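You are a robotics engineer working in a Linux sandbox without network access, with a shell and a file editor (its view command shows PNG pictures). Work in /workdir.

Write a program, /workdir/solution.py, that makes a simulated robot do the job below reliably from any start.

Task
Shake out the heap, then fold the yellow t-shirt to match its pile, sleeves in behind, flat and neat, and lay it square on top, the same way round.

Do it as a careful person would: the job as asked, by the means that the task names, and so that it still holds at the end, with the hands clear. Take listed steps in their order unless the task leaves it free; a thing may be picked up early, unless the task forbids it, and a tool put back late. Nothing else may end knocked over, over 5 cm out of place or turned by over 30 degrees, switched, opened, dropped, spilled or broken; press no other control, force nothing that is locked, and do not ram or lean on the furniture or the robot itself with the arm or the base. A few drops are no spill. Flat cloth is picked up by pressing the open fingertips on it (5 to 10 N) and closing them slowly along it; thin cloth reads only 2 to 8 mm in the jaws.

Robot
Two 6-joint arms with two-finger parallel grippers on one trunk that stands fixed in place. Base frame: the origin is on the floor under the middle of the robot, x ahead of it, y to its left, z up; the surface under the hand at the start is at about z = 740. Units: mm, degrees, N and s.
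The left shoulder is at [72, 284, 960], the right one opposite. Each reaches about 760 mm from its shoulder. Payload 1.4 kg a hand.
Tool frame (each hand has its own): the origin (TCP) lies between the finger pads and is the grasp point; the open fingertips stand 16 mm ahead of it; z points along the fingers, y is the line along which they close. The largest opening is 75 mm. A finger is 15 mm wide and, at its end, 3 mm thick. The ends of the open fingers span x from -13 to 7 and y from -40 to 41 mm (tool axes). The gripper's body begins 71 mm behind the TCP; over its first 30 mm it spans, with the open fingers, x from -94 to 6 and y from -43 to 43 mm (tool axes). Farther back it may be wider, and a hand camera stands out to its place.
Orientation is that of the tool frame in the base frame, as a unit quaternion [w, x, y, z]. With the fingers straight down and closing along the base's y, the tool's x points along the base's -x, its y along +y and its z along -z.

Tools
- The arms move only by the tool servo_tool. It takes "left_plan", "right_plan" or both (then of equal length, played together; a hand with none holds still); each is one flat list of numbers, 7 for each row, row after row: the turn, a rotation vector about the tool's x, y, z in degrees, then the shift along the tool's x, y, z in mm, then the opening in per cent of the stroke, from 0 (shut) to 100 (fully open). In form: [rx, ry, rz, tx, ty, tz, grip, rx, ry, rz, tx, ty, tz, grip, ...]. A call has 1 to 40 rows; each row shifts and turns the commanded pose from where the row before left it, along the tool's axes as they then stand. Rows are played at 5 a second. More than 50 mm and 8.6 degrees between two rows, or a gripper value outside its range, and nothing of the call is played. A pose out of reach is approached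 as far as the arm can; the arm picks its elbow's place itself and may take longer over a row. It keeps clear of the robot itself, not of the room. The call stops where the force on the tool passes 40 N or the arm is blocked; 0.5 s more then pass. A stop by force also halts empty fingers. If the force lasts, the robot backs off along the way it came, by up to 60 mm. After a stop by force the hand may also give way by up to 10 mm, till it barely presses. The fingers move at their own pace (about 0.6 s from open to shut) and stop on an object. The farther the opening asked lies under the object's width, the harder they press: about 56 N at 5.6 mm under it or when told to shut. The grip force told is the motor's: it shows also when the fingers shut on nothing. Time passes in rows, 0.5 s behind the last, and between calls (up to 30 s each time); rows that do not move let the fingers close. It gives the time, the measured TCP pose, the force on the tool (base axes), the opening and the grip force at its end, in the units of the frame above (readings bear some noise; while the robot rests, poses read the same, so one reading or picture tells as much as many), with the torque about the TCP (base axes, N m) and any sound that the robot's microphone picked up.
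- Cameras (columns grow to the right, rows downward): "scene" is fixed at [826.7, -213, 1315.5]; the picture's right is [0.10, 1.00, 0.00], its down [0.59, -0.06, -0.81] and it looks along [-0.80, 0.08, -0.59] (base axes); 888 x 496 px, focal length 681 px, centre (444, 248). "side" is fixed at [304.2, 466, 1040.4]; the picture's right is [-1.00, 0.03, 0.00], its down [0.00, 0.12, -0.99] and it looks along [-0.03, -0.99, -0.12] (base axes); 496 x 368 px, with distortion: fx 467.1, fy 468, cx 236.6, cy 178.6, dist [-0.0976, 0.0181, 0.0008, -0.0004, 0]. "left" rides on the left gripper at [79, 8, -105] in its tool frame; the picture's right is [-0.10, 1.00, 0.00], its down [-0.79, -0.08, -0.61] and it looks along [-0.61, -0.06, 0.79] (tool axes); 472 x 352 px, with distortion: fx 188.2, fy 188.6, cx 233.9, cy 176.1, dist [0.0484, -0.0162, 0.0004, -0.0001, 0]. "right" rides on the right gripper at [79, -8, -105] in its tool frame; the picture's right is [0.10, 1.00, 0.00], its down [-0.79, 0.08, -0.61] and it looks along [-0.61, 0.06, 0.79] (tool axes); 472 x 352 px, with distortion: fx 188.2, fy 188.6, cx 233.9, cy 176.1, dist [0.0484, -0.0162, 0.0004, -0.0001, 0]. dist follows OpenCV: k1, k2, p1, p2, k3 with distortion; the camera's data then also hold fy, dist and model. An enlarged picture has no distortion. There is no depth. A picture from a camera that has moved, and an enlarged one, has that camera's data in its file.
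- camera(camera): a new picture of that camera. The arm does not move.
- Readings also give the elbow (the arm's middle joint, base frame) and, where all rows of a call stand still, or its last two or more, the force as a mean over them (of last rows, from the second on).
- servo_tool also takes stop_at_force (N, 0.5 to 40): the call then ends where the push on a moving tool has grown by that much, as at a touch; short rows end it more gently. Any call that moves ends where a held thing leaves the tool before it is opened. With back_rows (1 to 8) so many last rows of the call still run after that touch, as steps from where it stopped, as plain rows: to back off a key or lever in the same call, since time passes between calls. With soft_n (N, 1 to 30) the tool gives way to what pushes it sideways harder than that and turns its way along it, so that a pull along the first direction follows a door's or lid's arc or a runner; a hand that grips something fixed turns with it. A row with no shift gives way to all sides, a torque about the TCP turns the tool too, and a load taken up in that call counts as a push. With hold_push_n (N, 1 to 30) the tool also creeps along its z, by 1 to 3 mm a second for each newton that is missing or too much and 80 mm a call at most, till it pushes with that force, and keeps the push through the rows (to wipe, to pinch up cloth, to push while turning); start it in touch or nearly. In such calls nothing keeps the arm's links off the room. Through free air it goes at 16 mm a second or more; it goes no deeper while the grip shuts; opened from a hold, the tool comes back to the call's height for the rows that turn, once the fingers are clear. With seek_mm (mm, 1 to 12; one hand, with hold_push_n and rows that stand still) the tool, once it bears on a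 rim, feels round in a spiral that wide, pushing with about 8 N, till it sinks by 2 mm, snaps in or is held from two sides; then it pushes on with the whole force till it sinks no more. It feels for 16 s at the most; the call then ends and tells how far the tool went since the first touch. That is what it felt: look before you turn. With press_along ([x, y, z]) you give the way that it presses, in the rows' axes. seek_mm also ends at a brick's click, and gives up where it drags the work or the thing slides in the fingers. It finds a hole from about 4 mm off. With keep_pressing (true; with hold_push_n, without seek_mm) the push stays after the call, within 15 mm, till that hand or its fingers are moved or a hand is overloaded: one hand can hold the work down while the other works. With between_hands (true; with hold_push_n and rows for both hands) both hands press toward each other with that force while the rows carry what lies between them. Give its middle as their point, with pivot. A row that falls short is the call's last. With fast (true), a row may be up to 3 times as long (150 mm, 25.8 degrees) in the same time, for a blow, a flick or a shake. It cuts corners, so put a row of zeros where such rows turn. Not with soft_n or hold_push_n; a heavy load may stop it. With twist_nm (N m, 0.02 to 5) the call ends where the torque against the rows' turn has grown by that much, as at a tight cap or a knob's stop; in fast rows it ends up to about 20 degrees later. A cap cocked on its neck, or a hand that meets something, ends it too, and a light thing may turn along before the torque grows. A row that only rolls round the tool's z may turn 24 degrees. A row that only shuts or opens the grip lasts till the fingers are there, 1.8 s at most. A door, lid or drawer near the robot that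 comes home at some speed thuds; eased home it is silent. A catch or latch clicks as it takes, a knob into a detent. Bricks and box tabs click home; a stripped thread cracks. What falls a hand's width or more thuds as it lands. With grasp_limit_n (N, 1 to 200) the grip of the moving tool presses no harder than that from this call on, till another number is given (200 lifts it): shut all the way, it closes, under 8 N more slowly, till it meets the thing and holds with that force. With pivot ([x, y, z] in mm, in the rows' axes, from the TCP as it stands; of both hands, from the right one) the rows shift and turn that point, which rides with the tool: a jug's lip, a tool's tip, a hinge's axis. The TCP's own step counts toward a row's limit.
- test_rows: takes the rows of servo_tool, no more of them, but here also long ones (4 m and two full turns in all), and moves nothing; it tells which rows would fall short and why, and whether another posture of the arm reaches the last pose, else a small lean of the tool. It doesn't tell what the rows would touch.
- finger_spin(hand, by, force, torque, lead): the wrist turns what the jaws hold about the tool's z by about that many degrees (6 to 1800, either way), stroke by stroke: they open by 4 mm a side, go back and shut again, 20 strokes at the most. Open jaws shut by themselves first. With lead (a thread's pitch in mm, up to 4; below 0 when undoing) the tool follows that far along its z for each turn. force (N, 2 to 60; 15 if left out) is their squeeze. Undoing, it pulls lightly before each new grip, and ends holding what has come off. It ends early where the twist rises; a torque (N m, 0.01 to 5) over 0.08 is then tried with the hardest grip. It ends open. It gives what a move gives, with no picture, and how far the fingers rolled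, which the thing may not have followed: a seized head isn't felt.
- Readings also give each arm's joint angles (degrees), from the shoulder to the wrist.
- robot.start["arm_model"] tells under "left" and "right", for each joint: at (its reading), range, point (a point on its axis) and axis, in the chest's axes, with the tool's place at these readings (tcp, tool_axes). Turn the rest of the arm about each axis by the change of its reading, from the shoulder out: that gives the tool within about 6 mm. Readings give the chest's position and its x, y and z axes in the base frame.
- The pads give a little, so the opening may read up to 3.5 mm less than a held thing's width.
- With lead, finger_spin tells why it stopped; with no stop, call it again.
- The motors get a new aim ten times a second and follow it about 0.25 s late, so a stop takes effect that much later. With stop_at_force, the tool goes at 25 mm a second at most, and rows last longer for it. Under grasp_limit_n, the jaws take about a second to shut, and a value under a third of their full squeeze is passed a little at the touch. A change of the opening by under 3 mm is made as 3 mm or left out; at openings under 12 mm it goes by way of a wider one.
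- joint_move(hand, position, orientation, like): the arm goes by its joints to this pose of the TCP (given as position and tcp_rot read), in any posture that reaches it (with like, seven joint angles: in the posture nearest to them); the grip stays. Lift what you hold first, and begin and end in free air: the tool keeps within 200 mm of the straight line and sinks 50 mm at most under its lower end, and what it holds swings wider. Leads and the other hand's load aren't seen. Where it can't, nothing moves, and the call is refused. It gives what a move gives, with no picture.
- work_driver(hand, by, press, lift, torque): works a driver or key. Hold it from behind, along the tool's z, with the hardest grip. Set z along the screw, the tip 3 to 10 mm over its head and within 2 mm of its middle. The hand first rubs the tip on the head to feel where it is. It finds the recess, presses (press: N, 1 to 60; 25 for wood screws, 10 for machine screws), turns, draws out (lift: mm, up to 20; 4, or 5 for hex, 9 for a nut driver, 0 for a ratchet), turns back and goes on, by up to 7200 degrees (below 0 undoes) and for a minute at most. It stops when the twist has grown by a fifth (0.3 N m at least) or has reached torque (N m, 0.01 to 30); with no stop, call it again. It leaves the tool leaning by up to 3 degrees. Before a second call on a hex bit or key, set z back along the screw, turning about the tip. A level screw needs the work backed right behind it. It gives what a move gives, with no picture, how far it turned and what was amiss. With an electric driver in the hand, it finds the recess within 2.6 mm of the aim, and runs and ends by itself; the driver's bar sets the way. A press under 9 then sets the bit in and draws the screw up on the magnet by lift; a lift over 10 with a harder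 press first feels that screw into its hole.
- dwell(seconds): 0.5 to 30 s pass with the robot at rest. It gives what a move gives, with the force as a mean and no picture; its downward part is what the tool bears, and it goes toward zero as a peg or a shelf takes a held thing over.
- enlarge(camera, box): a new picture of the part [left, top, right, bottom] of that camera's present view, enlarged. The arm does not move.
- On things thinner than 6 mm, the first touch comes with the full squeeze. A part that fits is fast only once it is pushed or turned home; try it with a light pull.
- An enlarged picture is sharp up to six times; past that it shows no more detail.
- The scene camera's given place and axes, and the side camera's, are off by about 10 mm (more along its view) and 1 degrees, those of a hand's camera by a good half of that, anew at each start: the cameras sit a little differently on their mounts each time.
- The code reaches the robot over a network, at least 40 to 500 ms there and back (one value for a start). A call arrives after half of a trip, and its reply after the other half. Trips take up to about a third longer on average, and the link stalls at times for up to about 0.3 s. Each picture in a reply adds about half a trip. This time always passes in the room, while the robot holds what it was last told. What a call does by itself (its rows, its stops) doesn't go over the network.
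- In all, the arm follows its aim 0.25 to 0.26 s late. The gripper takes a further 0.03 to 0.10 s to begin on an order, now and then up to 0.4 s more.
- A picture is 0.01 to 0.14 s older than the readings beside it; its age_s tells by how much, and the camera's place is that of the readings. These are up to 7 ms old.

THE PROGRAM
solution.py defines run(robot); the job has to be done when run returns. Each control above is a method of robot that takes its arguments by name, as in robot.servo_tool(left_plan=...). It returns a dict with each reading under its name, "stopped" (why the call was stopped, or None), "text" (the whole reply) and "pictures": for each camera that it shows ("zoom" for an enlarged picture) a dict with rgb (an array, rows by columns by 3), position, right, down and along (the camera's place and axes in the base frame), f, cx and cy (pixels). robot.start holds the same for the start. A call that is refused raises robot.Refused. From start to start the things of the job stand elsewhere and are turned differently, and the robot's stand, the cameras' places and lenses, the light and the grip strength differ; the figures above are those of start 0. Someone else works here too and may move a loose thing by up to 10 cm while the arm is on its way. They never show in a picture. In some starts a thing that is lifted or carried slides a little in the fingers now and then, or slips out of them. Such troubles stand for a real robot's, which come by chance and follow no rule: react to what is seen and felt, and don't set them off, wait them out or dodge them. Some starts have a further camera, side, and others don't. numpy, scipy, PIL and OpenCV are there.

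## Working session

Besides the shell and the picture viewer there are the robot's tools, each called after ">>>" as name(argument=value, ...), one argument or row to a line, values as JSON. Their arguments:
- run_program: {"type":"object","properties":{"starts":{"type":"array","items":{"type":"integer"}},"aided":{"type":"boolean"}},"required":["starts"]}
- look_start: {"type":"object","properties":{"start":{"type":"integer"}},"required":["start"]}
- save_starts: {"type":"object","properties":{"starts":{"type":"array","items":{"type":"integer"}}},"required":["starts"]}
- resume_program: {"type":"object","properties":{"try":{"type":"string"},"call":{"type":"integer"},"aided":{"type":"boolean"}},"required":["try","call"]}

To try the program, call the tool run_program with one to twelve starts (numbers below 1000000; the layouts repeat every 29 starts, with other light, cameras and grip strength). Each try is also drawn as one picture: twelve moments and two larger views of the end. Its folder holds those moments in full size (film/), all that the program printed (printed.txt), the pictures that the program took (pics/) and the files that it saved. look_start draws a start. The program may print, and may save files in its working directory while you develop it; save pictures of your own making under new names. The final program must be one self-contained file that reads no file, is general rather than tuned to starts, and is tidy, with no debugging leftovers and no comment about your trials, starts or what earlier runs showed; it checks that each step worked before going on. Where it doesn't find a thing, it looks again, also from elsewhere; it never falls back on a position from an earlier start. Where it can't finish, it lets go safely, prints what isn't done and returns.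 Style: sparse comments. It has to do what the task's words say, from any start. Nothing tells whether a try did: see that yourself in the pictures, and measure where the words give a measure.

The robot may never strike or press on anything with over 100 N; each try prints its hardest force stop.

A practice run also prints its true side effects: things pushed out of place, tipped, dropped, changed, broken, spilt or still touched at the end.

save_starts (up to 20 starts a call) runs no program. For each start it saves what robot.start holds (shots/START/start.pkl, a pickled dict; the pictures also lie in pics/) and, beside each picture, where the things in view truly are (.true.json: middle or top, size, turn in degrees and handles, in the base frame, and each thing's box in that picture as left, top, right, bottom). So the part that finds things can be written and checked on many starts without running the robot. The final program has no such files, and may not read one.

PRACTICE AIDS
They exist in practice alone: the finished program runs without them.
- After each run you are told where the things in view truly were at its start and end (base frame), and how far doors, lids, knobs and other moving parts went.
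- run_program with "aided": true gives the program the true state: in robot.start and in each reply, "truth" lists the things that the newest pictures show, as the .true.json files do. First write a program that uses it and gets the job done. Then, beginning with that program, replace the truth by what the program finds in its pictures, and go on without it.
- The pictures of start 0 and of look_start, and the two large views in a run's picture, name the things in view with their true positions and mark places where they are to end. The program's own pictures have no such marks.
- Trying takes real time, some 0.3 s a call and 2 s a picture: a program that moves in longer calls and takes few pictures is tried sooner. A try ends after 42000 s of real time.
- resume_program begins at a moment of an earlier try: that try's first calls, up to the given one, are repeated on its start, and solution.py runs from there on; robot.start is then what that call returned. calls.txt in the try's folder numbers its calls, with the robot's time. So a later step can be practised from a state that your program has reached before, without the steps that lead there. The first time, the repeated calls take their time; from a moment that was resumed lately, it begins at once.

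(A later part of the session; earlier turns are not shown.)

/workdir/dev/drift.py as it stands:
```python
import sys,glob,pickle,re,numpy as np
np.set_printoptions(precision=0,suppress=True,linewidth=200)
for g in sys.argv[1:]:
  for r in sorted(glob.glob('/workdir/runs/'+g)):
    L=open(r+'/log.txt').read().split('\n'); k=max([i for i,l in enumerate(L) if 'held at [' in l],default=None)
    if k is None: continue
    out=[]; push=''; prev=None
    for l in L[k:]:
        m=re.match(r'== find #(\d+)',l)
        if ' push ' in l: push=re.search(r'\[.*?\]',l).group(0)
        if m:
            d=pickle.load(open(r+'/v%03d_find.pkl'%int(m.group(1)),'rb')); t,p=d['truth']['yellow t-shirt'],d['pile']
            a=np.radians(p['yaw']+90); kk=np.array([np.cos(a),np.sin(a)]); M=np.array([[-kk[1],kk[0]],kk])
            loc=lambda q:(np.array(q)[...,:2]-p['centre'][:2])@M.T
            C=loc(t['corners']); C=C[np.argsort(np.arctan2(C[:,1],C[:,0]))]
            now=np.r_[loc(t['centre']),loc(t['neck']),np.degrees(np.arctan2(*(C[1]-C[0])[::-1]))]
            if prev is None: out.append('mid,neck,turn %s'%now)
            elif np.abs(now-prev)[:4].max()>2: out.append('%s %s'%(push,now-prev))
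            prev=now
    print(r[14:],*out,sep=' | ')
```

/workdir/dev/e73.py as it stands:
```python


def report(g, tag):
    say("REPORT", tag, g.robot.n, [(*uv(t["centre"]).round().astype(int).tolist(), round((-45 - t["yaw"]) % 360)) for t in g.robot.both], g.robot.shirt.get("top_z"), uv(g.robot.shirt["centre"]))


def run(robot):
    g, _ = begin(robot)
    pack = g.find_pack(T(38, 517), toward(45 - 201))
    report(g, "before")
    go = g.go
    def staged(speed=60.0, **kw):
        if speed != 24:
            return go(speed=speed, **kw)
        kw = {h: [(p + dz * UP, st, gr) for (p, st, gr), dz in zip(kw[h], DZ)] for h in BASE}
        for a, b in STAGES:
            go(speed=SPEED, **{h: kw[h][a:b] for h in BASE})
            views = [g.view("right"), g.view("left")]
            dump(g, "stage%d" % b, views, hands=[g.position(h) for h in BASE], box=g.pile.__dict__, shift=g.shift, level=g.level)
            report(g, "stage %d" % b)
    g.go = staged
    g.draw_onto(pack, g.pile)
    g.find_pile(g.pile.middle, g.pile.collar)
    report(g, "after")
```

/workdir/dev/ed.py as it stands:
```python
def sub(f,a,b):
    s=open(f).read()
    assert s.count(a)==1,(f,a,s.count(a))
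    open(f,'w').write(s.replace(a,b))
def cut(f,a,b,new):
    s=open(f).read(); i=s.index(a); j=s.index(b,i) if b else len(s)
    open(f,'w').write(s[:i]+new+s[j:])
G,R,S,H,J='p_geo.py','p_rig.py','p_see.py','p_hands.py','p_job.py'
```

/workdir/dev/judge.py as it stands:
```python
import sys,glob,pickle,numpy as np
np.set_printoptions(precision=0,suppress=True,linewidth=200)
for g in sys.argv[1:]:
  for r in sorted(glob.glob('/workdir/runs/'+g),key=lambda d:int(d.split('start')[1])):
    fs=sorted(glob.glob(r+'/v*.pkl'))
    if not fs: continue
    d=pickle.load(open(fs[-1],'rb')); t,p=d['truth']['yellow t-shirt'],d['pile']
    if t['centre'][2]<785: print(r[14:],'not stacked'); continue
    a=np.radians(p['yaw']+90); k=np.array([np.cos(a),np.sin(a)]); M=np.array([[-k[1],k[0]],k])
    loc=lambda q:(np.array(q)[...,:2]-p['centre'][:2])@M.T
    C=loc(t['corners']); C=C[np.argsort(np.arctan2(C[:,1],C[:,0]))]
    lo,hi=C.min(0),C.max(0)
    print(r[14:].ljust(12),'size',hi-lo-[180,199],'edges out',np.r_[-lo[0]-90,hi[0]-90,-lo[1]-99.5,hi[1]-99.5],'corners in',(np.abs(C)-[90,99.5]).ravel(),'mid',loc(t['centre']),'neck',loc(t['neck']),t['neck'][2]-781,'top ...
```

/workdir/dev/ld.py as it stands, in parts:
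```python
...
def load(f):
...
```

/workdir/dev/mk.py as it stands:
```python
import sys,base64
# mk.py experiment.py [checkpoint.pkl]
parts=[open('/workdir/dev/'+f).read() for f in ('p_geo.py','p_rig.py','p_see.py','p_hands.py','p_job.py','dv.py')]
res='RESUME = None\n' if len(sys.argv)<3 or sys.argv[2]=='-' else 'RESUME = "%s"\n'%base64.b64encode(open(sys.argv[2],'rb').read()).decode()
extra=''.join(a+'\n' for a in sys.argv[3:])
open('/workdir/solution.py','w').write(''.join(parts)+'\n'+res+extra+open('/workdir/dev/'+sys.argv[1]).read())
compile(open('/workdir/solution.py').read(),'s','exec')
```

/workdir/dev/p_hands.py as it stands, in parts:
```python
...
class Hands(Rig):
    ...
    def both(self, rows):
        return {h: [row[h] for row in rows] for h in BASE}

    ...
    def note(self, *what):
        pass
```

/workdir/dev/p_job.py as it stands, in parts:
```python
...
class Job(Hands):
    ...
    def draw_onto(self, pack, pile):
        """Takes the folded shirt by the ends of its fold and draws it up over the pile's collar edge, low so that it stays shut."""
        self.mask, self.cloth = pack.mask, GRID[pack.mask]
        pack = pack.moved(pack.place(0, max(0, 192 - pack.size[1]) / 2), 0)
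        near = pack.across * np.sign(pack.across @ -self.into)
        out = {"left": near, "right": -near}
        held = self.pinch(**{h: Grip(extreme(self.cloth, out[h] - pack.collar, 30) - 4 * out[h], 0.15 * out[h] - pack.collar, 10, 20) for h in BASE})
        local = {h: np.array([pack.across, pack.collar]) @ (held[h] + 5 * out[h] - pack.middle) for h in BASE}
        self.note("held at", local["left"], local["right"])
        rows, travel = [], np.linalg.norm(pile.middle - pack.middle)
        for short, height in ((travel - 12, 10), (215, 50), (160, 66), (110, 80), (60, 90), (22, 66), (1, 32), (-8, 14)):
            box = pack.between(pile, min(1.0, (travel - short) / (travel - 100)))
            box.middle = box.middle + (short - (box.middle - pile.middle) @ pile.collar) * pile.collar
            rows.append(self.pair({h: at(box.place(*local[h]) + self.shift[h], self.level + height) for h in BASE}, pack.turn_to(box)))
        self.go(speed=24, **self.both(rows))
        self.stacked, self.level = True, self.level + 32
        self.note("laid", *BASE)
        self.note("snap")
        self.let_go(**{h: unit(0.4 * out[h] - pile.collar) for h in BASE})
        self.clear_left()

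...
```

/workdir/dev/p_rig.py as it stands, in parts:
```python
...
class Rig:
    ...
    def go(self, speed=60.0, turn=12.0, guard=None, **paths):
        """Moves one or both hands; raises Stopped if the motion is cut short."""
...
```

```bash
cd /workdir/dev; grep "REPORT" ../runs/084_start60/log.txt | cut -c1-200; python3 judge.py '08[1-4]_start60'; python3 mk.py e73.py ../runs/080_start60/c368.pkl 'STAGES=[(0,6),(6,8)]' SPEED=12 'DZ=[0,-6,-12,-12,-8,0,0,0]'
```

```text
REPORT before 372 [(275, 616, 770, 193), (284, 619, 750, 194)] 784.0 [ 59. 534. 757.]
REPORT stage 6 381 [(275, 616, 770, 193), (284, 619, 750, 194)] 870.0 [260. 607. 813.]
REPORT stage 8 384 [(276, 617, 770, 193), (285, 620, 750, 194)] 823.0 [280. 617. 796.]
REPORT after 391 [(276, 617, 770, 193), (285, 620, 750, 194)] 821.0 [283. 617. 795.]
084_start60  size [-12.  -2.] edges out [  4. -16.  -5.   2.] corners in [-20.  -5. -16. -25. -31.   2.   4. -39.] mid [-2. -6.] neck [-36.  81.] 16.0 top 40.0 0.25
083_start60  size [-19.  -3.] edges out [ -3. -16.   1.  -5.] corners in [-21.   1. -16. -16. -23.  -5.  -3. -41.] mid [  2. -12.] neck [-27.  76.] 16.0 top 41.0 0.25
081_start60  size [-10.   2.] edges out [  1. -11.   1.   1.] corners in [-25.   1. -11. -24. -30.   1.   1. -42.] mid [-0. -9.] neck [-31.  76.] 18.0 top 42.0 0.25
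082_start60  size [-7.  7.] edges out [ 11. -18. -37.  44.] corners in [-26. -37. -18. -66. -44.  44.  11.  -9.] mid [-5. 32.] neck [-43. 116.] 11.0 top 42.0 0.25
```

>>> resume_program(
  try="080_start60",
  call=368,
  aided=true,
)

```text
start 60: the program ran to its end; ended at 517 s after 23 calls; force stops 0; side effects: tee pile was pushed out of place; picture: runs/085_start60/film.png
truly, at the start (base frame, mm): yellow t-shirt middle [398.0, -315.0, 773.0], its own corners (two of the hem, then the upper outer ends) [[473.0, -370.0, 750.0], [434.0, -296.0, 741.0], [389.0, -213.0, 745.0], [367.0, -406.0, 741.0]], the middle of its top edge [311.0, -285.0, 745.0], 21% lying open; steel pot middle [198.0, -537.0, 768.0], turned 135.0 degrees; brass sieve middle [136.0, -578.0, 764.0], turned 135.0 degrees; splash ring middle [98.0, -638.0, 747.0], turned 135.0 degrees
truly, at the end (base frame, mm): yellow t-shirt middle [640.0, -238.0, 795.0], its own corners (two of the hem, then the upper outer ends) [[613.0, -318.0, 788.0], [584.0, -268.0, 786.0], [669.0, -287.0, 797.0], [602.0, -214.0, 790.0]], the middle of its top edge [551.0, -263.0, 798.0], 25% lying open; door middle [475.0, 475.0, 999.0], turned to 0.0 degrees (shut 0.0, open 100.0); folded yellow t-shirt middle [630.0, -241.0, 770.0], turned 122.0 degrees; folded yellow t-shirt middle [639.0, -237.0, 750.0], turned 121.0 degrees; door lever middle [679.0, 271.0, 1021.0], turned to -0.0 degrees (shut 0.0, open 40.0)
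truly, parts that move: door turns from 0 (shut) to 100 (open) degrees: 0 at the start, 0 to 0 on the way, 0 at the end; door lever turns from 0 (shut) to 40 (open) degrees: -0 at the start, -0 to -0 on the way, -0 at the end
```

```bash
cd /workdir/dev; grep "REPORT" ../runs/085_start60/log.txt | cut -c1-200; python3 judge.py '085_start60'
```

```text
REPORT before 372 [(275, 616, 770, 193), (284, 619, 750, 194)] 784.0 [ 59. 534. 757.]
REPORT stage 6 381 [(275, 616, 770, 193), (284, 619, 750, 194)] 865.0 [262. 611. 811.]
REPORT stage 8 384 [(275, 616, 770, 193), (284, 619, 750, 194)] 825.0 [281. 619. 796.]
REPORT after 391 [(275, 616, 770, 193), (284, 619, 750, 194)] 823.0 [284. 621. 795.]
085_start60  size [-22.  -6.] edges out [ -6. -16.  -2.  -4.] corners in [-21.  -2. -16. -16. -21.  -4.  -6. -37.] mid [  3. -10.] neck [-23.  79.] 17.0 top 42.0 0.25
```

```bash
cd /workdir/dev; python3 - <<'E'
from ed import *
sub(J,"((travel - 12, 10), (215, 50), (160, 66), (110, 80), (60, 90), (22, 66), (1, 32), (-8, 14))","((travel - 12, 10), (215, 53), (160, 74), (110, 88), (60, 92), (24, 66), (4, 32), (-5, 14))")
sub(J,"self.go(speed=24, **self.both(rows))","self.go(speed=13, **self.both(rows))")
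sub(J,'        self.note("snap")\n','')
E
sed -i "s/fs=sorted(glob.glob(r+'\/v\*.pkl'))/fs=sorted(glob.glob(r+'\/v*.pkl'),key=lambda f:int(f.split('\/v')[-1].split('_')[0]))/" judge.py; python3 judge.py 080_start68; sed -n '/held at \[/,$p' ../runs/080_start80/log.txt | cut -c1-220; for s in 61 85; do echo == $s; grep -m1 -A1 "== find" ../runs/080_start$s/log.txt;  sed -n '/held at \[/,$p' ../runs/080_start$s/log.txt | cut -c1-200; done
```

```text
080_start68  size [-8. -5.] edges out [-8.  1. -7.  1.] corners in [ -8.  -7.   1. -21. -18.   1. -16.   1.] mid [ 1. -1.] neck [-22.  86.] 7.0 top 38.0 0.3
    held at [-75. -70.] [ 69. -69.]
laid     #280 t=393.0 l uv [348. 356. 808.] err [-2.  4.  5.] F [ 0. -0.  0.] open 4.8 st [ 50.  -0. -27.]
laid     #280 t=393.0 r uv [406. 465. 809.] err [-4.  0.  6.] F [-5. -2.  1.] open 6.7 st [30. 13. 52.]
== find #287 t=400 real 2396 top 821.0 open 0.29 (309, 462, 155) (316, 462, 156)
    box [312. 428.] theta 158 [179. 192.] fill 0.94
    push [  1 -54 135] [428. 481.] 87.75
behind   #289 t=404.3 r uv [223. 335. 750.] err [-3. -1.  3.] F [-1.  1.  1.] open 0.0 st [ 32. -21. -90.]
   !! call 290 servo_tool stopped: stopped in row 8 (right hand): the force on the tool changed by as much as was asked; the commanded pose now lies on the row's line, as far along as the tool got
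pushed   #291 t=409.3 r uv [241. 397. 746.] err [ 0. -0.  0.] F [0. 0. 0.] open 0.0 st [ 31. -14. -90.]
== find #296 t=415 real 2458 top 821.0 open 0.3 (322, 480, 143) (329, 470, 144)
    box [324. 446.] theta 144 [178. 195.] fill 0.93
    push [  1 -54 120] [434. 474.] 81.13
behind   #298 t=419.2 r uv [215. 377. 748.] err [-2. -2.  1.] F [-0. -1.  2.] open 0.0 st [ 32. -14.  90.]
pushed   #299 t=428.6 r uv [351. 539. 749.] err [-3.  4.  4.] F [-1. -1.  1.] open 0.0 st [47.  9. 90.]
== find #304 t=434 real 2657 top 821.0 open 0.29 (433, 507, 80) (435, 501, 81)
    box [432. 471.] theta 81 [176. 186.] fill 0.96
    push [  0 -45  60] [461. 523.] 54.94
behind   #306 t=438.4 r uv [355. 347. 751.] err [-2. -2.  4.] F [-1. -0.  1.] open 0.0 st [ 42. -21. -90.]
   !! call 307 servo_tool stopped: stopped in row 8 (right hand): the force on the tool changed by as much as was asked; the commanded pose now lies on the row's line, as far along as the tool got
pushed   #308 t=444.3 r uv [363. 428. 746.] err [ 0. -0.  0.] F [ 1. -2.  0.] open 0.0 st [ 43. -13. -90.]
== find #313 t=450 real 2728 top 821.0 open 0.3 (448, 533, 65) (448, 527, 66)
    box [445. 502.] theta 65 [176. 186.] fill 0.95
    push [  0 -36  30] [463. 526.] 54.79
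behind   #315 t=454.1 r uv [348. 399. 752.] err [ 0. -1.  5.] F [-2. -0.  1.] open 0.0 st [ 43. -15. -90.]
   !! call 316 servo_tool stopped: stopped in row 9 (right hand): the force on the tool passed its limit at 40 N (the readings are from after the stop); the commanded pose is now the measured one
pushed   #317 t=458.5 r uv [365. 456. 749.] err [-0.  0. -0.] F [-1. -0.  1.] open 0.0 st [ 45. -11. -90.]
== find #322 t=464 real 2771 top 821.0 open 0.3 (460, 548, 57) (454, 542, 58)
    box [455. 519.] theta 59 [180. 184.] fill 0.94
END 471.1 home [461. 518.] pile [455. 519.] -4.347457885742216 [167. 198.] [180. 184.]
== 61
== find #47 t=71 real 115 top 852.0 open 0.21 (509, 546, 87) (513, 540, 89)
    box [512. 550.] theta 86 [162. 194.] fill 0.94
    held at [-66. -67.] [ 63. -69.]
laid     #264 t=395.2 l uv [367. 402. 805.] err [-7.  7.  8.] F [-1.  0.  0.] open 5.4 st [46.  0. -8.]
laid     #264 t=395.2 r uv [393. 521. 806.] err [-3.  0.  9.] F [-3. -1.  1.] open 4.3 st [30. 13. 65.]
== find #271 t=404 real 2175 top 817.0 open 0.28 (305, 459, 170) (310, 463, 169)
    box [317. 475.] theta 170 [183. 188.] fill 0.95
    push [  1 -54 120] [404. 549.] 107.48
behind   #273 t=408.3 r uv [250. 368. 746.] err [-2. -1. -1.] F [-2.  0.  1.] open 0.0 st [ 32. -23. -90.]
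pushed   #274 t=417.6 r uv [304. 563. 745.] err [-3. -4. -1.] F [-0.  0.  1.] open 0.0 st [ 44.   5. -90.]
== find #279 t=424 real 2335 top 817.0 open 0.28 (392, 534, 103) (395, 528, 102)
    box [410. 541.] theta 102 [195. 183.] fill 0.94
    push [  1  -9 105] [514. 552.] 92.96
behind   #281 t=428.4 r uv [295. 517. 751.] err [-2. -0.  4.] F [-1. -0.  1.] open 0.0 st [43.  6. 90.]
pushed   #282 t=434.5 r uv [424. 550. 743.] err [-3.  1.  1.] F [-2. -1.  1.] open 0.0 st [54.  2. 90.]
== find #287 t=440 real 2408 top 817.0 open 0.27 (499, 566, 106) (501, 559, 106)
    box [518. 573.] theta 106 [200. 186.] fill 0.93
END 447.7 home [512. 550.] pile [518. 573.] -19.469295501708984 [162. 194.] [200. 186.]
== 85
== find #47 t=79 real 130 top 852.0 open 0.21 (445, 576, 72) (451, 569, 74)
    box [440. 561.] theta 72 [163. 195.] fill 0.95
    held at [-79. -70.] [ 71. -64.]
laid     #286 t=476.4 l uv [373. 461. 806.] err [-5.  0.  6.] F [-0. -2.  0.] open 8.0 st [42. -0. 11.]
laid     #286 t=476.4 r uv [345. 613. 804.] err [-5.  4.  4.] F [-2. -2.  1.] open 4.5 st [30. 11. 75.]
== find #293 t=486 real 2814 top 814.0 open 0.3 (296, 535, 190) (305, 537, 189)
    box [294. 519.] theta 190 [184. 185.] fill 0.96
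    push [  2 -54  45] [338. 512.] 166.74
behind   #295 t=491.0 r uv [153. 553. 748.] err [-2.  4.  1.] F [-0. -1.  0.] open 0.0 st [33. 13. 90.]
pushed   #296 t=495.9 r uv [247. 590. 747.] err [-2.  5.  2.] F [-1. -1.  1.] open 0.0 st [41. 19. 90.]
== find #301 t=502 real 2864 top 814.0 open 0.3 (341, 539, 165) (349, 542, 165)
    box [338. 525.] theta 165 [180. 188.] fill 0.96
    push [  1 -54 150] [461. 589.] 86.79
behind   #303 t=507.8 r uv [264. 426. 750.] err [-0.  1.  3.] F [-1. -0. -0.] open 0.0 st [ 35. -20. -90.]
pushed   #304 t=519.1 r uv [374. 645. 750.] err [-1.  5.  7.] F [-3.  0.  1.] open 0.0 st [ 54.   3. -90.]
== find #309 t=526 real 3049 top 816.0 open 0.3 (471, 608, 89) (472, 600, 88)
    box [472. 589.] theta 90 [187. 191.] fill 0.95
END 533.7 home [440. 561.] pile [472. 589.] -17.850318908691406 [163. 195.] [187. 191.]
```

```bash
cd /workdir/dev; for s in 68 70; do echo == $s; awk '/ side /{f=1} f{print} /fit 1[01]/{if(f) exit}' ../runs/080_start$s/log.txt | grep -v "^pressed\|^closed" | cut -c1-170; done; sed -n 1,14p ../runs/080_start64/log.txt | cut -c1-170; cat stage.py; sed -n 1,12p tp.py
```

```text
== 68
    side -1.0 1233 430 0.75 [190. 149. 145. 144.] [256. 639.] [-98. -21.]
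    drag [ 0. 19.] 0
slid     #145 t=196.5 r uv [ 65. 700. 743.] err [ 4. -7. 17.] F [-2. -5.  6.] open 74.5 st [ 3. -2. 38.]
== shirt #153 t=203 real 1400 top 766.0 open 0.91
    side -1.0 1268 492 -21.85 [191. 149. 144. 144.] [260. 657.] [-98. -20.]
    edge [-72. 462.] [-127.  364.] 81.0
    aim right [ 1. -1.] 0.96 [3. 0. 2.]
pinched  #159 t=211.3 r uv [-77. 464. 754.] err [-4. -3. -3.] F [ 1.  0. -1.] open 2.2 st [  3. -14. -66.]
    held at 122.18 369.82
folded   #160 t=213.3 r uv [-77. 550. 754.] err [-1.  2.  1.] F [-0. -2.  1.] open 2.2 st [-36.  18. -55.]
== shirt #168 t=221 real 1493 top 773.0 open 0.84
    side -1.0 812 0 -29.82 [184. 132. 107.  83.] [259. 648.] [-99. -17.]
    edge [209. 468.] [-169.   80.] 82.0
    aim right [-3.  3.] 0.96 [2. 4. 5.]
pinched  #173 t=227.8 r uv [196. 480. 749.] err [-2. -1. -6.] F [ 1.  1. -0.] open 2.9 st [ 1. -8. -9.]
    held at 158.5 87.82
folded   #174 t=230.1 r uv [177. 633. 754.] err [-1.  1.  1.] F [1. 2. 6.] open 2.8 st [  4.  31. -58.]
== shirt #182 t=238 real 1607 top 769.0 open 0.73
    side -1.0 0 0 -9576.61 [87. 87. 83. 76.] [257. 652.] [-98. -18.]
    drag [  52. -100.] 5.75
slid     #186 t=244.6 r uv [157. 499. 745.] err [13. 17. 15.] F [1. 3. 8.] open 74.9 st [ 0. -0. 58.]
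== shirt #194 t=252 real 1683 top 770.0 open 0.72
    side 1.0 1687 563 -209.94 [188. 193. 147. 145.] [313. 531.] [-100.   -3.]
    edge [-64. 655.] [134. 373.] 81.0
    aim right [-0.  0.] 0.95 [ 1. -1.  5.]
pinched  #199 t=258.6 r uv [-65. 641. 748.] err [-4. -4. -7.] F [-1. -0. -1.] open 2.1 st [ -7.   4. -60.]
    held at 119.92 375.04
folded   #200 t=260.4 r uv [-44. 565. 755.] err [1. 1. 2.] F [-0. -1.  1.] open 2.1 st [ 38. -15. -85.]
== shirt #208 t=268 real 1788 top 771.0 open 0.68
    side 1.0 1679 0 -238.76 [189. 192. 129. 102.] [313. 531.] [-100.   -3.]
    edge [199. 733.] [205. 108.] 73.0
    aim right [8. 3.] 0.96 [ 4. -2.  7.]
pinched  #213 t=274.9 r uv [208. 724. 762.] err [-0.  0.  3.] F [-1. -1. -0.] open 1.6 st [ 31.  25. -31.]
    held at 192.8 108.39
folded   #214 t=277.9 r uv [225. 485. 756.] err [ 3. -0.  3.] F [0. 0. 1.] open 1.4 st [ 22. -34. -47.]
== shirt #222 t=286 real 1906 top 785.0 open 0.48
    side 1.0 0 0 -9576.61 [65. 63. 67. 65.] [313. 531.] [-100.   -3.]
    box [111. 513.] theta 357 [170. 381.] fill 0.92
== shirt #228 t=291 real 1911 top 785.0 open 0.48
    fit 10.94 13.83 10.39 0.5 False [-88. 587.] [100.  -6.] 14.16
== 70
    side -1.0 1140 406 1.57 [191. 152. 143. 146.] [274. 570.] [-98. -21.]
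    drag [-0. 20.] 0
slid     #105 t=135.2 r uv [ 81. 634. 742.] err [ 1. -5. 15.] F [-1. -4.  4.] open 74.9 st [-0.  0. 44.]
== shirt #113 t=142 real 892 top 768.0 open 0.93
    side -1.0 1210 558 -2.73 [192. 152. 145. 150.] [274. 574.] [-98. -19.]
    edge [-56. 377.] [-130.  361.] 81.0
    aim right [-4. -1.] 0.95 [1. 1. 3.]
pinched  #119 t=149.2 r uv [-63. 383. 758.] err [-2. -1. -2.] F [ 1.  0. -0.] open 2.6 st [-21. -31. -40.]
    held at 121.89 363.52
folded   #120 t=151.4 r uv [-61. 469. 755.] err [1. 3. 2.] F [ 0. -2.  0.] open 2.3 st [-33.  23. -52.]
== shirt #128 t=159 real 992 top 778.0 open 0.81
    side -1.0 627 0 -9.17 [172. 144.  84.  61.] [267. 560.] [-99. -16.]
    edge [195. 383.] [-163.  100.] 82.0
    aim right [-4. -1.] 0.9 [1. 0. 5.]
pinched  #133 t=165.2 r uv [181. 388. 749.] err [-6. -1. -6.] F [ 1.  0. -1.] open 2.9 st [-0. -8.  1.]
    held at 155.31 108.86
folded   #134 t=167.4 r uv [164. 536. 760.] err [-1.  3.  7.] F [-2. -3.  2.] open 2.9 st [-11.  34. -49.]
== shirt #142 t=174 real 1109 top 780.0 open 0.73
    side -1.0 0 0 -9644.56 [83. 91. 76. 67.] [268. 564.] [-99. -17.]
    drag [ 36. -81.] 4.54
slid     #146 t=181.1 r uv [154. 435. 744.] err [14. 16. 14.] F [1. 3. 8.] open 74.9 st [-0.  0. 66.]
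== shirt #154 t=188 real 1192 top 779.0 open 0.73
    side 1.0 2345 514 -206.61 [210. 208. 147. 143.] [304. 465.] [-100.   -4.]
    edge [-74. 580.] [131. 373.] 81.0
    aim right [-3. -3.] 0.97 [ 2. -3.  3.]
pinched  #159 t=194.5 r uv [-77. 566. 750.] err [-4.  0. -5.] F [-0. -0. -0.] open 2.3 st [ -7.   4. -58.]
    held at 118.97 373.53
folded   #160 t=196.3 r uv [-56. 493. 753.] err [-1.  3. -0.] F [-0. -1.  0.] open 2.1 st [ 23. -18. -80.]
== shirt #168 t=204 real 1283 top 778.0 open 0.68
    side 1.0 2277 0 -234.97 [208. 208. 131.  99.] [304. 465.] [-100.   -4.]
    edge [182. 671.] [211. 113.] 73.0
    aim right [8. 6.] 0.97 [-0. -1.  4.]
pinched  #173 t=210.1 r uv [189. 668. 759.] err [-1. -0.  2.] F [-2. -2. -1.] open 1.8 st [ 15.  21. -55.]
    held at 202.34 115.01
folded   #174 t=212.9 r uv [210. 412. 757.] err [2. 2. 4.] F [0. 1. 0.] open 1.8 st [ 16. -37. -14.]
== shirt #182 t=220 real 1390 top 777.0 open 0.5
    side 1.0 0 0 -9644.56 [69. 76. 82. 85.] [304. 465.] [-100.   -4.]
    box [106. 444.] theta 358 [179. 380.] fill 0.91
== shirt #188 t=224 real 1394 top 777.0 open 0.5
    fit 11.15 36.89 10.53 0.52 False [305. 387.] [-100.    1.] 14.42
== cal #43 t=42 real 104 top 852.0 open 0.21
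== find #47 t=64 real 123 top 852.0 open 0.21 (414, 668, 104) (421, 660, 107)
    box [425. 652.] theta 104 [168. 197.] fill 0.94
== shirt #53 t=69 real 128 top 852.0 open 0.21
    fit 15.96 86.54 20.0 0.22 False [ 22. 454.] [98. 22.] 17.47
    aim left [ 0. 20.] 0.97 [ 1. -3. 10.]
    aim right [-1.  1.] 0.98 [ 5. -3.  3.]
pressed  #57 t=73.9 l uv [173. 444. 748.] err [-6. 20. 28.] F [-1.  2.  6.] open 26.4 st [28. -0. -0.]
pressed  #57 t=73.9 r uv [ 39. 556. 743.] err [ 4.  7. 16.] F [0. 0. 6.] open 26.4 st [ -0.   0. -10.]
closed   #58 t=75.2 l uv [168. 443. 748.] err [-1. 23. 31.] F [0. 0. 6.] open 2.6 st [28. -0. -0.]
closed   #58 t=75.2 r uv [ 44. 552. 742.] err [ 1. 11. 18.] F [-0.  1.  9.] open 2.4 st [ -0.   0. -10.]
pinched  #59 t=76.0 l uv [169. 434. 755.] err [ 2. -1. -0.] F [ 0. -3.  1.] open 2.4 st [28. -0. -0.]
pinched  #59 t=76.0 r uv [ 40. 546. 748.] err [-4.  4. -4.] F [0. 2. 0.] open 2.4 st [ -0.   0. -10.]
    stretch 240 231.66
# stage.py 'TRYGLOB' marker offset [kind]: names of the view files that many looks before (<=0) or after (>0) the first log line with the marker
import sys,glob,re
out=[]
for d in sorted(glob.glob('/workdir/runs/'+sys.argv[1]),key=lambda d:int(d.split('start')[1])):
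    L=open(d+'/log.txt').read().split('\n')
    for spec in sys.argv[2:]:
        mark,off=spec.rsplit(':',1); off=int(off)
        ks=[i for i,l in enumerate(L) if re.search(mark,l)]
        if not ks: continue
        vs=[(i,re.match(r'== (\w+) #(\d+)',l)) for i,l in enumerate(L) if l.startswith('== ')]
        c=[m for i,m in vs if i>ks[0]][off-1:off] if off>0 else [m for i,m in vs if i<ks[0]][::-1][-off:1-off]
        out+=['%s/v%03d'%(d.split('/')[-1],int(m.group(2))) for m in c]
print(','.join(out))
from ld import *
# tp.py 'glob,glob' cols height [half] [scale]: top views centred on the true pile or shirt
fs=[f for p in sys.argv[1].split(',') for f in sorted(glob.glob('/workdir/runs/'+p+'*.pkl'))]
ims=[]; h=int(sys.argv[4]) if len(sys.argv)>4 else 170; s=float(sys.argv[5]) if len(sys.argv)>5 else 1
for f in fs:
    d=load(f); t=d['truth'].get('yellow t-shirt')
    c=uv(t['centre']).round()
    im,pt=tmosaic(d['views'][int(os.environ['ONE']):][:1] if 'ONE' in os.environ else d['views'],int(c[0]-h),int(c[0]+h),int(c[1]-h),int(c[1]+h),s,740+float(sys.argv[3]))
    if d['pile']:
        k=toward(d['pile']['yaw']+90); P=np.array(d['pile']['centre'][:2])
        cv2.polylines(im,[np.array([pt(P+k*a*99.5+left_of(k)*b*90) for a,b in((1,1),(1,-1),(-1,-1),(-1,1))])],True,(0,0,255))
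    cv2.polylines(im,[np.array([pt(p) for p in t['corners']])],True,(255,0,0))
```

```bash
cd /workdir/dev; ls ../runs/080_start80 | grep -v pkl; grep -h -B3 -A1 "!!" ../runs/077_start51/log.txt | cut -c1-160; grep -l "force on the tool" ../runs/0[5-8]*/log.txt; grep "^pushed\|^behind\| push " ../runs/080_start80/log.txt | head -9| cut -c1-160; python3 - <<'E'
from ld import *
for n in ('080_start80','077_start51','080_start61','080_start85'):
    d=pickle.load(open(sorted(glob.glob('/workdir/runs/%s/v*_find.pkl'%n))[0],'rb'))
    print(n,np.round(d['cal']['right']['x'],1).tolist())
E
```

```text
calls.txt
film
film.png
log.txt
pics
printed.txt
solution.py
    box [311. 438.] theta 152 [173. 190.] fill 0.94
    push [  1 -54 135] [431. 479.] 81.79
behind   #296 t=416.6 r uv [216. 355. 749.] err [ 0. -1.  2.] F [-1. -1.  1.] open 0.0 st [ 32. -18. -90.]
   !! call 297 servo_tool stopped: stopped in row 5 (right hand): the force on the tool changed by as much as was asked; the commanded pose now lies on the row'
pushed   #298 t=420.5 r uv [230. 386. 747.] err [ 0. -0.  0.] F [-1.  0.  0.] open 0.0 st [ 32. -16. -90.]
--
    box [474. 515.] theta 33 [187. 176.] fill 0.96
    push [ 0 54 30] [494. 538.] 48.56
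behind   #325 t=468.8 r uv [388. 403. 755.] err [ 2. -2.  8.] F [-1. -1.  1.] open 0.0 st [ 48.  -4. -90.]
   !! call 326 servo_tool stopped: stopped in row 9 (right hand): the force on the tool changed by as much as was asked; the commanded pose now lies on the row'
pushed   #327 t=473.3 r uv [447. 425. 746.] err [ 0. -0. -0.] F [-1. -1.  1.] open 0.0 st [ 52.  -5. -90.]
../runs/055_start21/log.txt
../runs/055_start6/log.txt
../runs/058_start9/log.txt
../runs/064_start11/log.txt
../runs/064_start12/log.txt
../runs/064_start13/log.txt
../runs/064_start17/log.txt
../runs/064_start26/log.txt
../runs/064_start28/log.txt
../runs/064_start4/log.txt
../runs/064_start5/log.txt
../runs/064_start7/log.txt
../runs/066_start5/log.txt
../runs/067_start31/log.txt
../runs/067_start44/log.txt
../runs/067_start45/log.txt
../runs/076_start30/log.txt
../runs/076_start41/log.txt
../runs/076_start46/log.txt
../runs/076_start47/log.txt
../runs/077_start51/log.txt
../runs/077_start74/log.txt
../runs/077_start79/log.txt
../runs/080_start80/log.txt
    push [  1  54 180] [500. 500.] 146.43
behind   #242 t=322.4 r uv [212. 473. 748.] err [-5.  1.  1.] F [ 0.  1. -0.] open 0.0 st [32. 13. 90.]
pushed   #243 t=336.4 r uv [508. 388. 752.] err [ 2. -1.  8.] F [-2. -0.  1.] open 0.0 st [57. -2. 90.]
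    push [ 2 54 60] [584. 469.] 169.89
behind   #250 t=346.1 r uv [391. 537. 753.] err [-2.  4.  6.] F [-1. -1.  0.] open 0.0 st [51.  8. 90.]
pushed   #251 t=352.1 r uv [468. 433. 745.] err [-3.  3.  5.] F [-1. -0.  1.] open 0.0 st [54.  2. 90.]
    push [  1 -54 135] [428. 481.] 87.75
behind   #289 t=404.3 r uv [223. 335. 750.] err [-3. -1.  3.] F [-1.  1.  1.] open 0.0 st [ 32. -21. -90.]
pushed   #291 t=409.3 r uv [241. 397. 746.] err [ 0. -0.  0.] F [0. 0. 0.] open 0.0 st [ 31. -14. -90.]
080_start80 [-0.0, 0.0, 0.5, 2.2, 4.3, -0.0, -4.8, 2.7, 9.5, -0.0, -0.4, 0.0, 0.0, 0.0, 0.6, -0.5]
077_start51 [-0.0, 0.0, 0.3, 2.6, 3.9, 0.1, -0.9, 1.1, -6.1, -0.3, -0.4, -0.0, 0.0, 0.0, 0.6, -0.5]
080_start61 [0.0, 0.0, -0.4, -1.9, -1.2, -1.3, 4.5, -8.6, -9.2, -0.2, 0.2, 0.1, 0.0, -0.0, 0.6, -0.6]
080_start85 [-0.0, 0.0, 0.4, 3.4, 0.0, 2.1, 1.4, -2.3, -2.4, 0.2, 0.3, 0.0, 0.0, 0.0, 0.6, -0.5]
```

View /workdir/runs/080_start80/film.png

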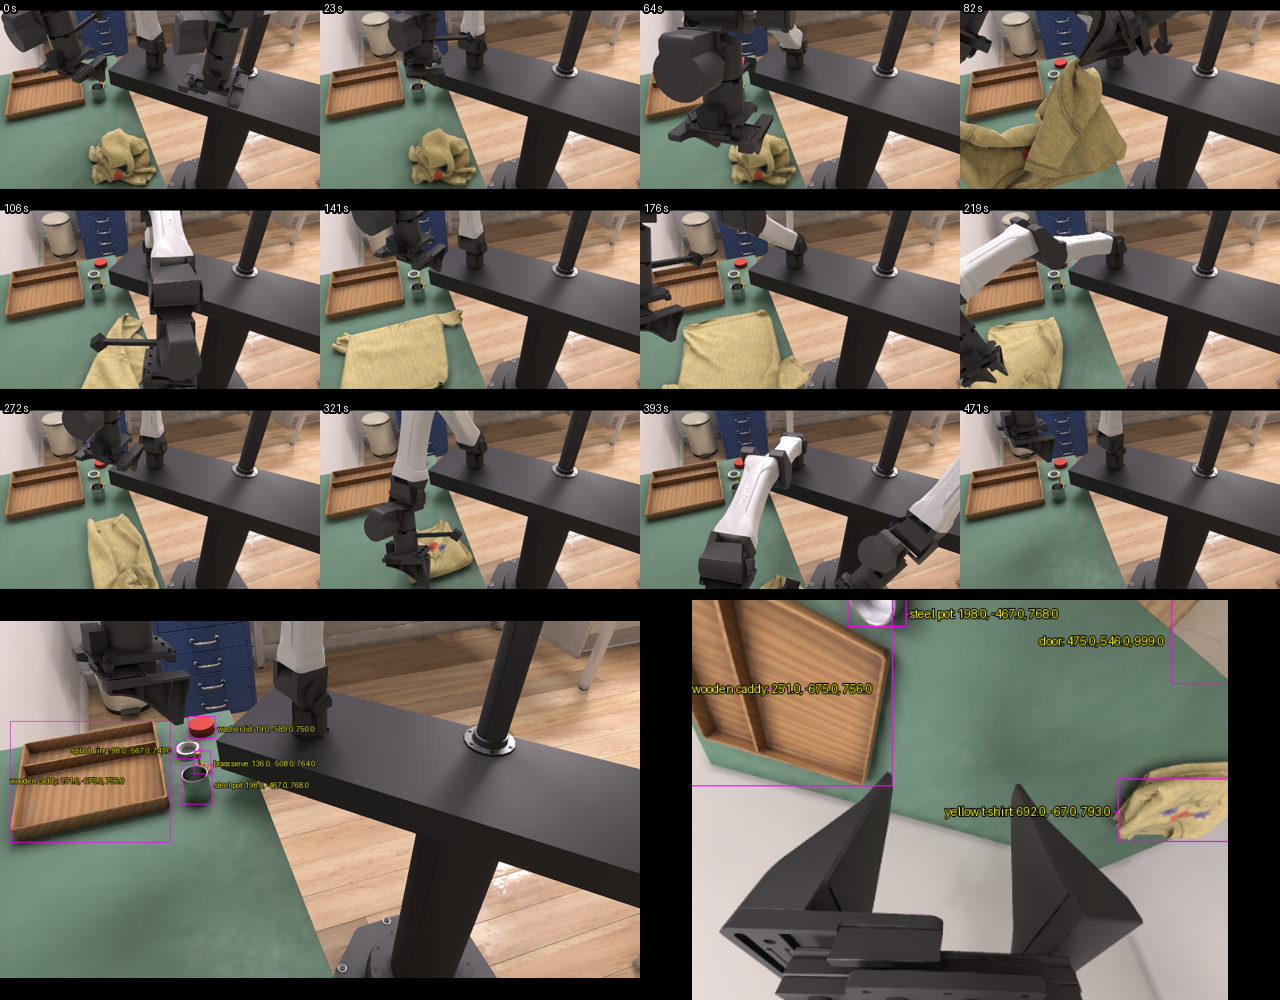

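```bash
cd /workdir/dev; python3 - <<'E'
import glob,re,numpy as np
n=0;S=[];O=[]
for r in sorted(glob.glob('/workdir/runs/0[6-8][067]_*')):
    if r[14:17] not in('067','076','077','080'): continue
    L=open(r+'/log.txt').read().split('\n')
    zs=[float(re.search(r'r uv \[.*?(\d+)\.\]',l).group(1)) for l in L if l.startswith('slid')]
    zp=[[float(x) for x in re.search(r'r uv \[(.*?)\]',l).group(1).split()] for l in L if l.startswith('pressed') and ' r uv' in l]
    far=[p[2] for p in zp if np.hypot(p[0]+170,p[1]-255)>470]
    for i,l in enumerate(L):
        if l.startswith('behind'):
            st='!!' in L[i+1]
            g=lambda l,k:[float(x) for x in re.search(k+r' \[(.*?)\]',l).group(1).split()]
            e=L[i+1+st]
            if not e.startswith('pushed'): continue
            row=(r[14:],g(l,'uv'),g(l,'err')[2],g(e,'uv'),g(e,'st'),'tablez',zs,far)
            if st: print(*row,re.search(r'row \d+',L[i+1]).group(0),'40N' if '40 N' in L[i+1] else '', 'stacked' if any('held at [' in x for x in L[:i]) else '')
            else: O.append([g(l,'err')[2],g(e,'uv')[2],g(e,'st')[2]])
print(len(O),np.percentile(O,[10,50,90],axis=0))
E
grep -n "^290\|^307\|^316" ../runs/080_start80/calls.txt
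```

```text
067_start31 [246.0, 386.0, 747.0] 0.0 [232.0, 491.0, 742.0] [33.0, -13.0, -90.0] tablez [745.0] [748.0, 747.0, 747.0, 747.0] row 12  stacked
067_start44 [360.0, 345.0, 748.0] 1.0 [350.0, 447.0, 744.0] [43.0, -15.0, -90.0] tablez [743.0, 743.0, 744.0] [747.0, 743.0, 746.0, 745.0, 745.0] row 12  stacked
067_start44 [338.0, 422.0, 751.0] 4.0 [340.0, 481.0, 744.0] [43.0, -14.0, -90.0] tablez [743.0, 743.0, 744.0] [747.0, 743.0, 746.0, 745.0, 745.0] row 7  stacked
067_start45 [220.0, 513.0, 751.0] 4.0 [298.0, 452.0, 740.0] [37.0, 12.0, 90.0] tablez [744.0, 743.0, 744.0, 744.0, 742.0] [747.0, 747.0, 747.0, 744.0, 747.0, 744.0, 747.0, 743.0, 743.0, 747.0, 745.0, 743.0, 742.0, 743.0, 743.0, 744.0, 748.0, 748.0, 743.0, 743.0] row 10  
076_start30 [260.0, 428.0, 749.0] 2.0 [253.0, 510.0, 741.0] [36.0, -12.0, -90.0] tablez [744.0, 744.0] [749.0, 744.0, 747.0, 746.0] row 10  stacked
076_start41 [269.0, 358.0, 748.0] 1.0 [286.0, 434.0, 745.0] [36.0, -13.0, -90.0] tablez [744.0] [747.0, 748.0, 749.0, 746.0] row 7  stacked
076_start46 [334.0, 335.0, 750.0] 3.0 [326.0, 424.0, 744.0] [39.0, -18.0, -90.0] tablez [743.0, 744.0] [748.0, 746.0, 745.0] row 11  stacked
076_start47 [274.0, 332.0, 748.0] 1.0 [276.0, 434.0, 743.0] [35.0, -14.0, -90.0] tablez [742.0, 742.0, 744.0] [747.0, 742.0, 746.0, 745.0] row 12  stacked
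077_start51 [216.0, 355.0, 749.0] 2.0 [230.0, 386.0, 747.0] [32.0, -16.0, -90.0] tablez [743.0, 744.0] [746.0, 746.0, 746.0, 746.0, 746.0] row 5  stacked
077_start51 [388.0, 403.0, 755.0] 8.0 [447.0, 425.0, 746.0] [52.0, -5.0, -90.0] tablez [743.0, 744.0] [746.0, 746.0, 746.0, 746.0, 746.0] row 9  stacked
077_start74 [385.0, 455.0, 752.0] 5.0 [336.0, 549.0, 741.0] [46.0, -12.0, -90.0] tablez [745.0, 745.0, 743.0] [747.0, 744.0, 745.0, 746.0, 744.0] row 12  stacked
077_start79 [355.0, 518.0, 750.0] 3.0 [327.0, 564.0, 742.0] [46.0, -15.0, -90.0] tablez [746.0, 744.0] [748.0, 745.0, 748.0, 745.0] row 9  stacked
080_start80 [223.0, 335.0, 750.0] 3.0 [241.0, 397.0, 746.0] [31.0, -14.0, -90.0] tablez [742.0, 744.0] [746.0, 746.0, 747.0] row 8  stacked
080_start80 [355.0, 347.0, 751.0] 4.0 [363.0, 428.0, 746.0] [43.0, -13.0, -90.0] tablez [742.0, 744.0] [746.0, 746.0, 747.0] row 8  stacked
080_start80 [348.0, 399.0, 752.0] 5.0 [365.0, 456.0, 749.0] [45.0, -11.0, -90.0] tablez [742.0, 744.0] [746.0, 746.0, 747.0] row 9 40N stacked
248 [[  1. 743. -90.]
 [  3. 746.  90.]
 [  6. 750.  90.]]
290:290 408.5 s servo_tool
307:307 443.5 s servo_tool
316:316 457.6 s servo_tool
```

```bash
cd /workdir/dev; cat > homes.py <<'E'
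import glob,re,sys,numpy as np
R=[]
for g in sys.argv[1:]:
  for r in sorted(glob.glob('/workdir/runs/'+g)):
    L=open(r+'/log.txt').read().split('\n')
    P=lambda l:np.array([[int(x) for x in m] for m in re.findall(r'\((-?\d+), (-?\d+), (-?\d+)\)',l)])
    F=[P(l) for l in L if l.startswith('== find')]
    e=[l for l in L if l.startswith('END')]
    if not e or len(F[0])<2 or len(F[-1])<2: continue
    m=re.search(r'home \[(.*?)\] pile \[(.*?)\] (\S+)',e[0]); h,p=[np.array(m.group(k).split(),float) for k in (1,2)]
    d=F[-1]-F[0]
    k=[i for i,l in enumerate(L) if 'held at [' in l]
    R.append((max(np.linalg.norm(d[:,:2],axis=1)),r[14:],'true',d.ravel(),'meas',p-h,round(np.linalg.norm(p-h)),-round(float(m.group(3))),'draws',sum(l.startswith('drawn') for l in L[k[-1]:]) if k else '-','pushes',sum(l.startswith('pushed') for l in L[k[-1]:]) if k else '-'))
for r in sorted(R,key=lambda r:-r[0]): print(round(r[0]),*r[1:])
E
python3 homes.py '067_*' '076_*' '077_*' '080_*' | awk 'NR<=16 || /draws [1-9]/'; python3 drift.py '080_*' 2>&1 | tail -14 | cut -c1-200
```

```text
93 067_start50 true [93 -6 -3 84 -7  0] meas [91. -3.] 91 6 draws 0 pushes 4
41 080_start85 true [26 32 17 21 31 14] meas [32. 28.] 43 18 draws 0 pushes 2
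38 077_start51 true [31  5 68 38 -1 71] meas [31.  3.] 31 -10 draws 0 pushes 4
34 077_start56 true [17 29 12 14 29 10] meas [23. 25.] 34 17 draws 0 pushes 2
34 067_start48 true [33  6 20 26  9 18] meas [39. 11.] 41 25 draws 0 pushes 4
32 080_start70 true [-19  25   2 -20  25   0] meas [-10.  26.] 28 1 draws 0 pushes 3
32 077_start79 true [22 23 14 23 22 14] meas [31. 24.] 39 15 draws 0 pushes 2
30 077_start52 true [-11  28  18 -12  27  16] meas [-5. 31.] 31 22 draws 0 pushes 2
28 077_start58 true [ -7  27   9 -10  24   9] meas [ 9. 32.] 33 6 draws 1 pushes 2
26 077_start59 true [ 2 24 -4 -1 26 -7] meas [11. 19.] 22 -1 draws 0 pushes 2
25 080_start68 true [21 13 11 18 12 10] meas [33. 16.] 37 17 draws 0 pushes 2
24 080_start60 true [  2 -24  21 -14   5  24] meas [ 5. 11.] 12 28 draws 1 pushes 2
22 077_start77 true [  8 -21 -13  -3 -21 -10] meas [ 25. -22.] 33 -8 draws 1 pushes 6
22 080_start61 true [-10  20  19 -12  19  17] meas [ 6. 23.] 24 19 draws 0 pushes 2
21 076_start30 true [-10 -14 -17 -16 -14 -14] meas [-8. -4.] 9 -5 draws 0 pushes 3
21 067_start45 true [-3 17 27 -5 20 25] meas [ 3. 17.] 17 28 draws 0 pushes 2
080_start60 | mid,neck,turn [  2.  35. -31. 122.  11.] | [  1 -54  75] [ 1.  2.  0.  1. -0.] | [  1 -54  75] [-5. -1. -9. -3.  1.]
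080_start61 | mid,neck,turn [ 10. -15.  15.  77.  -4.]
080_start62 | mid,neck,turn [-2. -9. -5. 87. -2.] | [  1 -54 165] [1. 2. 0. 2. 0.]
080_start63 | mid,neck,turn [ 8. -7. 12. 78. -5.] | [  1 -54 135] [ 1.  2. -1.  2.  1.]
080_start64 | mid,neck,turn [  7. -11.  13.  91.  -3.]
080_start66 | mid,neck,turn [  5. -13.  -8.  84.  -4.] | [  2 -36 135] [-2. -5. -2. -6. -0.]
080_start68 | mid,neck,turn [ -1.  -4. -23.  85.   5.] | [  1 -54 135] [ 2.  3.  1.  2. -0.]
080_start70 | mid,neck,turn [ -6.  -9. -11.  75.   2.]
080_start72 | mid,neck,turn [ -2. -13.  -9.  78.  -1.]
080_start80 | mid,neck,turn [ -8. -20. -29.  66.   4.]
080_start83 | mid,neck,turn [  9. -12. -10.  79.   1.] | [  1 -54 165] [ 2.  2.  3.  3. -1.]
080_start85 | mid,neck,turn [ -1. -14.  -3.  79.   1.] | [  1 -54 150] [ 2.  2.  3.  2. -2.]
```

```bash
cd /workdir/dev; python3 tp.py 080_start68/v182,080_start68/v208,080_start68/v222,080_start70/v142,080_start70/v168,080_start70/v182 3 10 235 1.1
```

```text
(no output)
```

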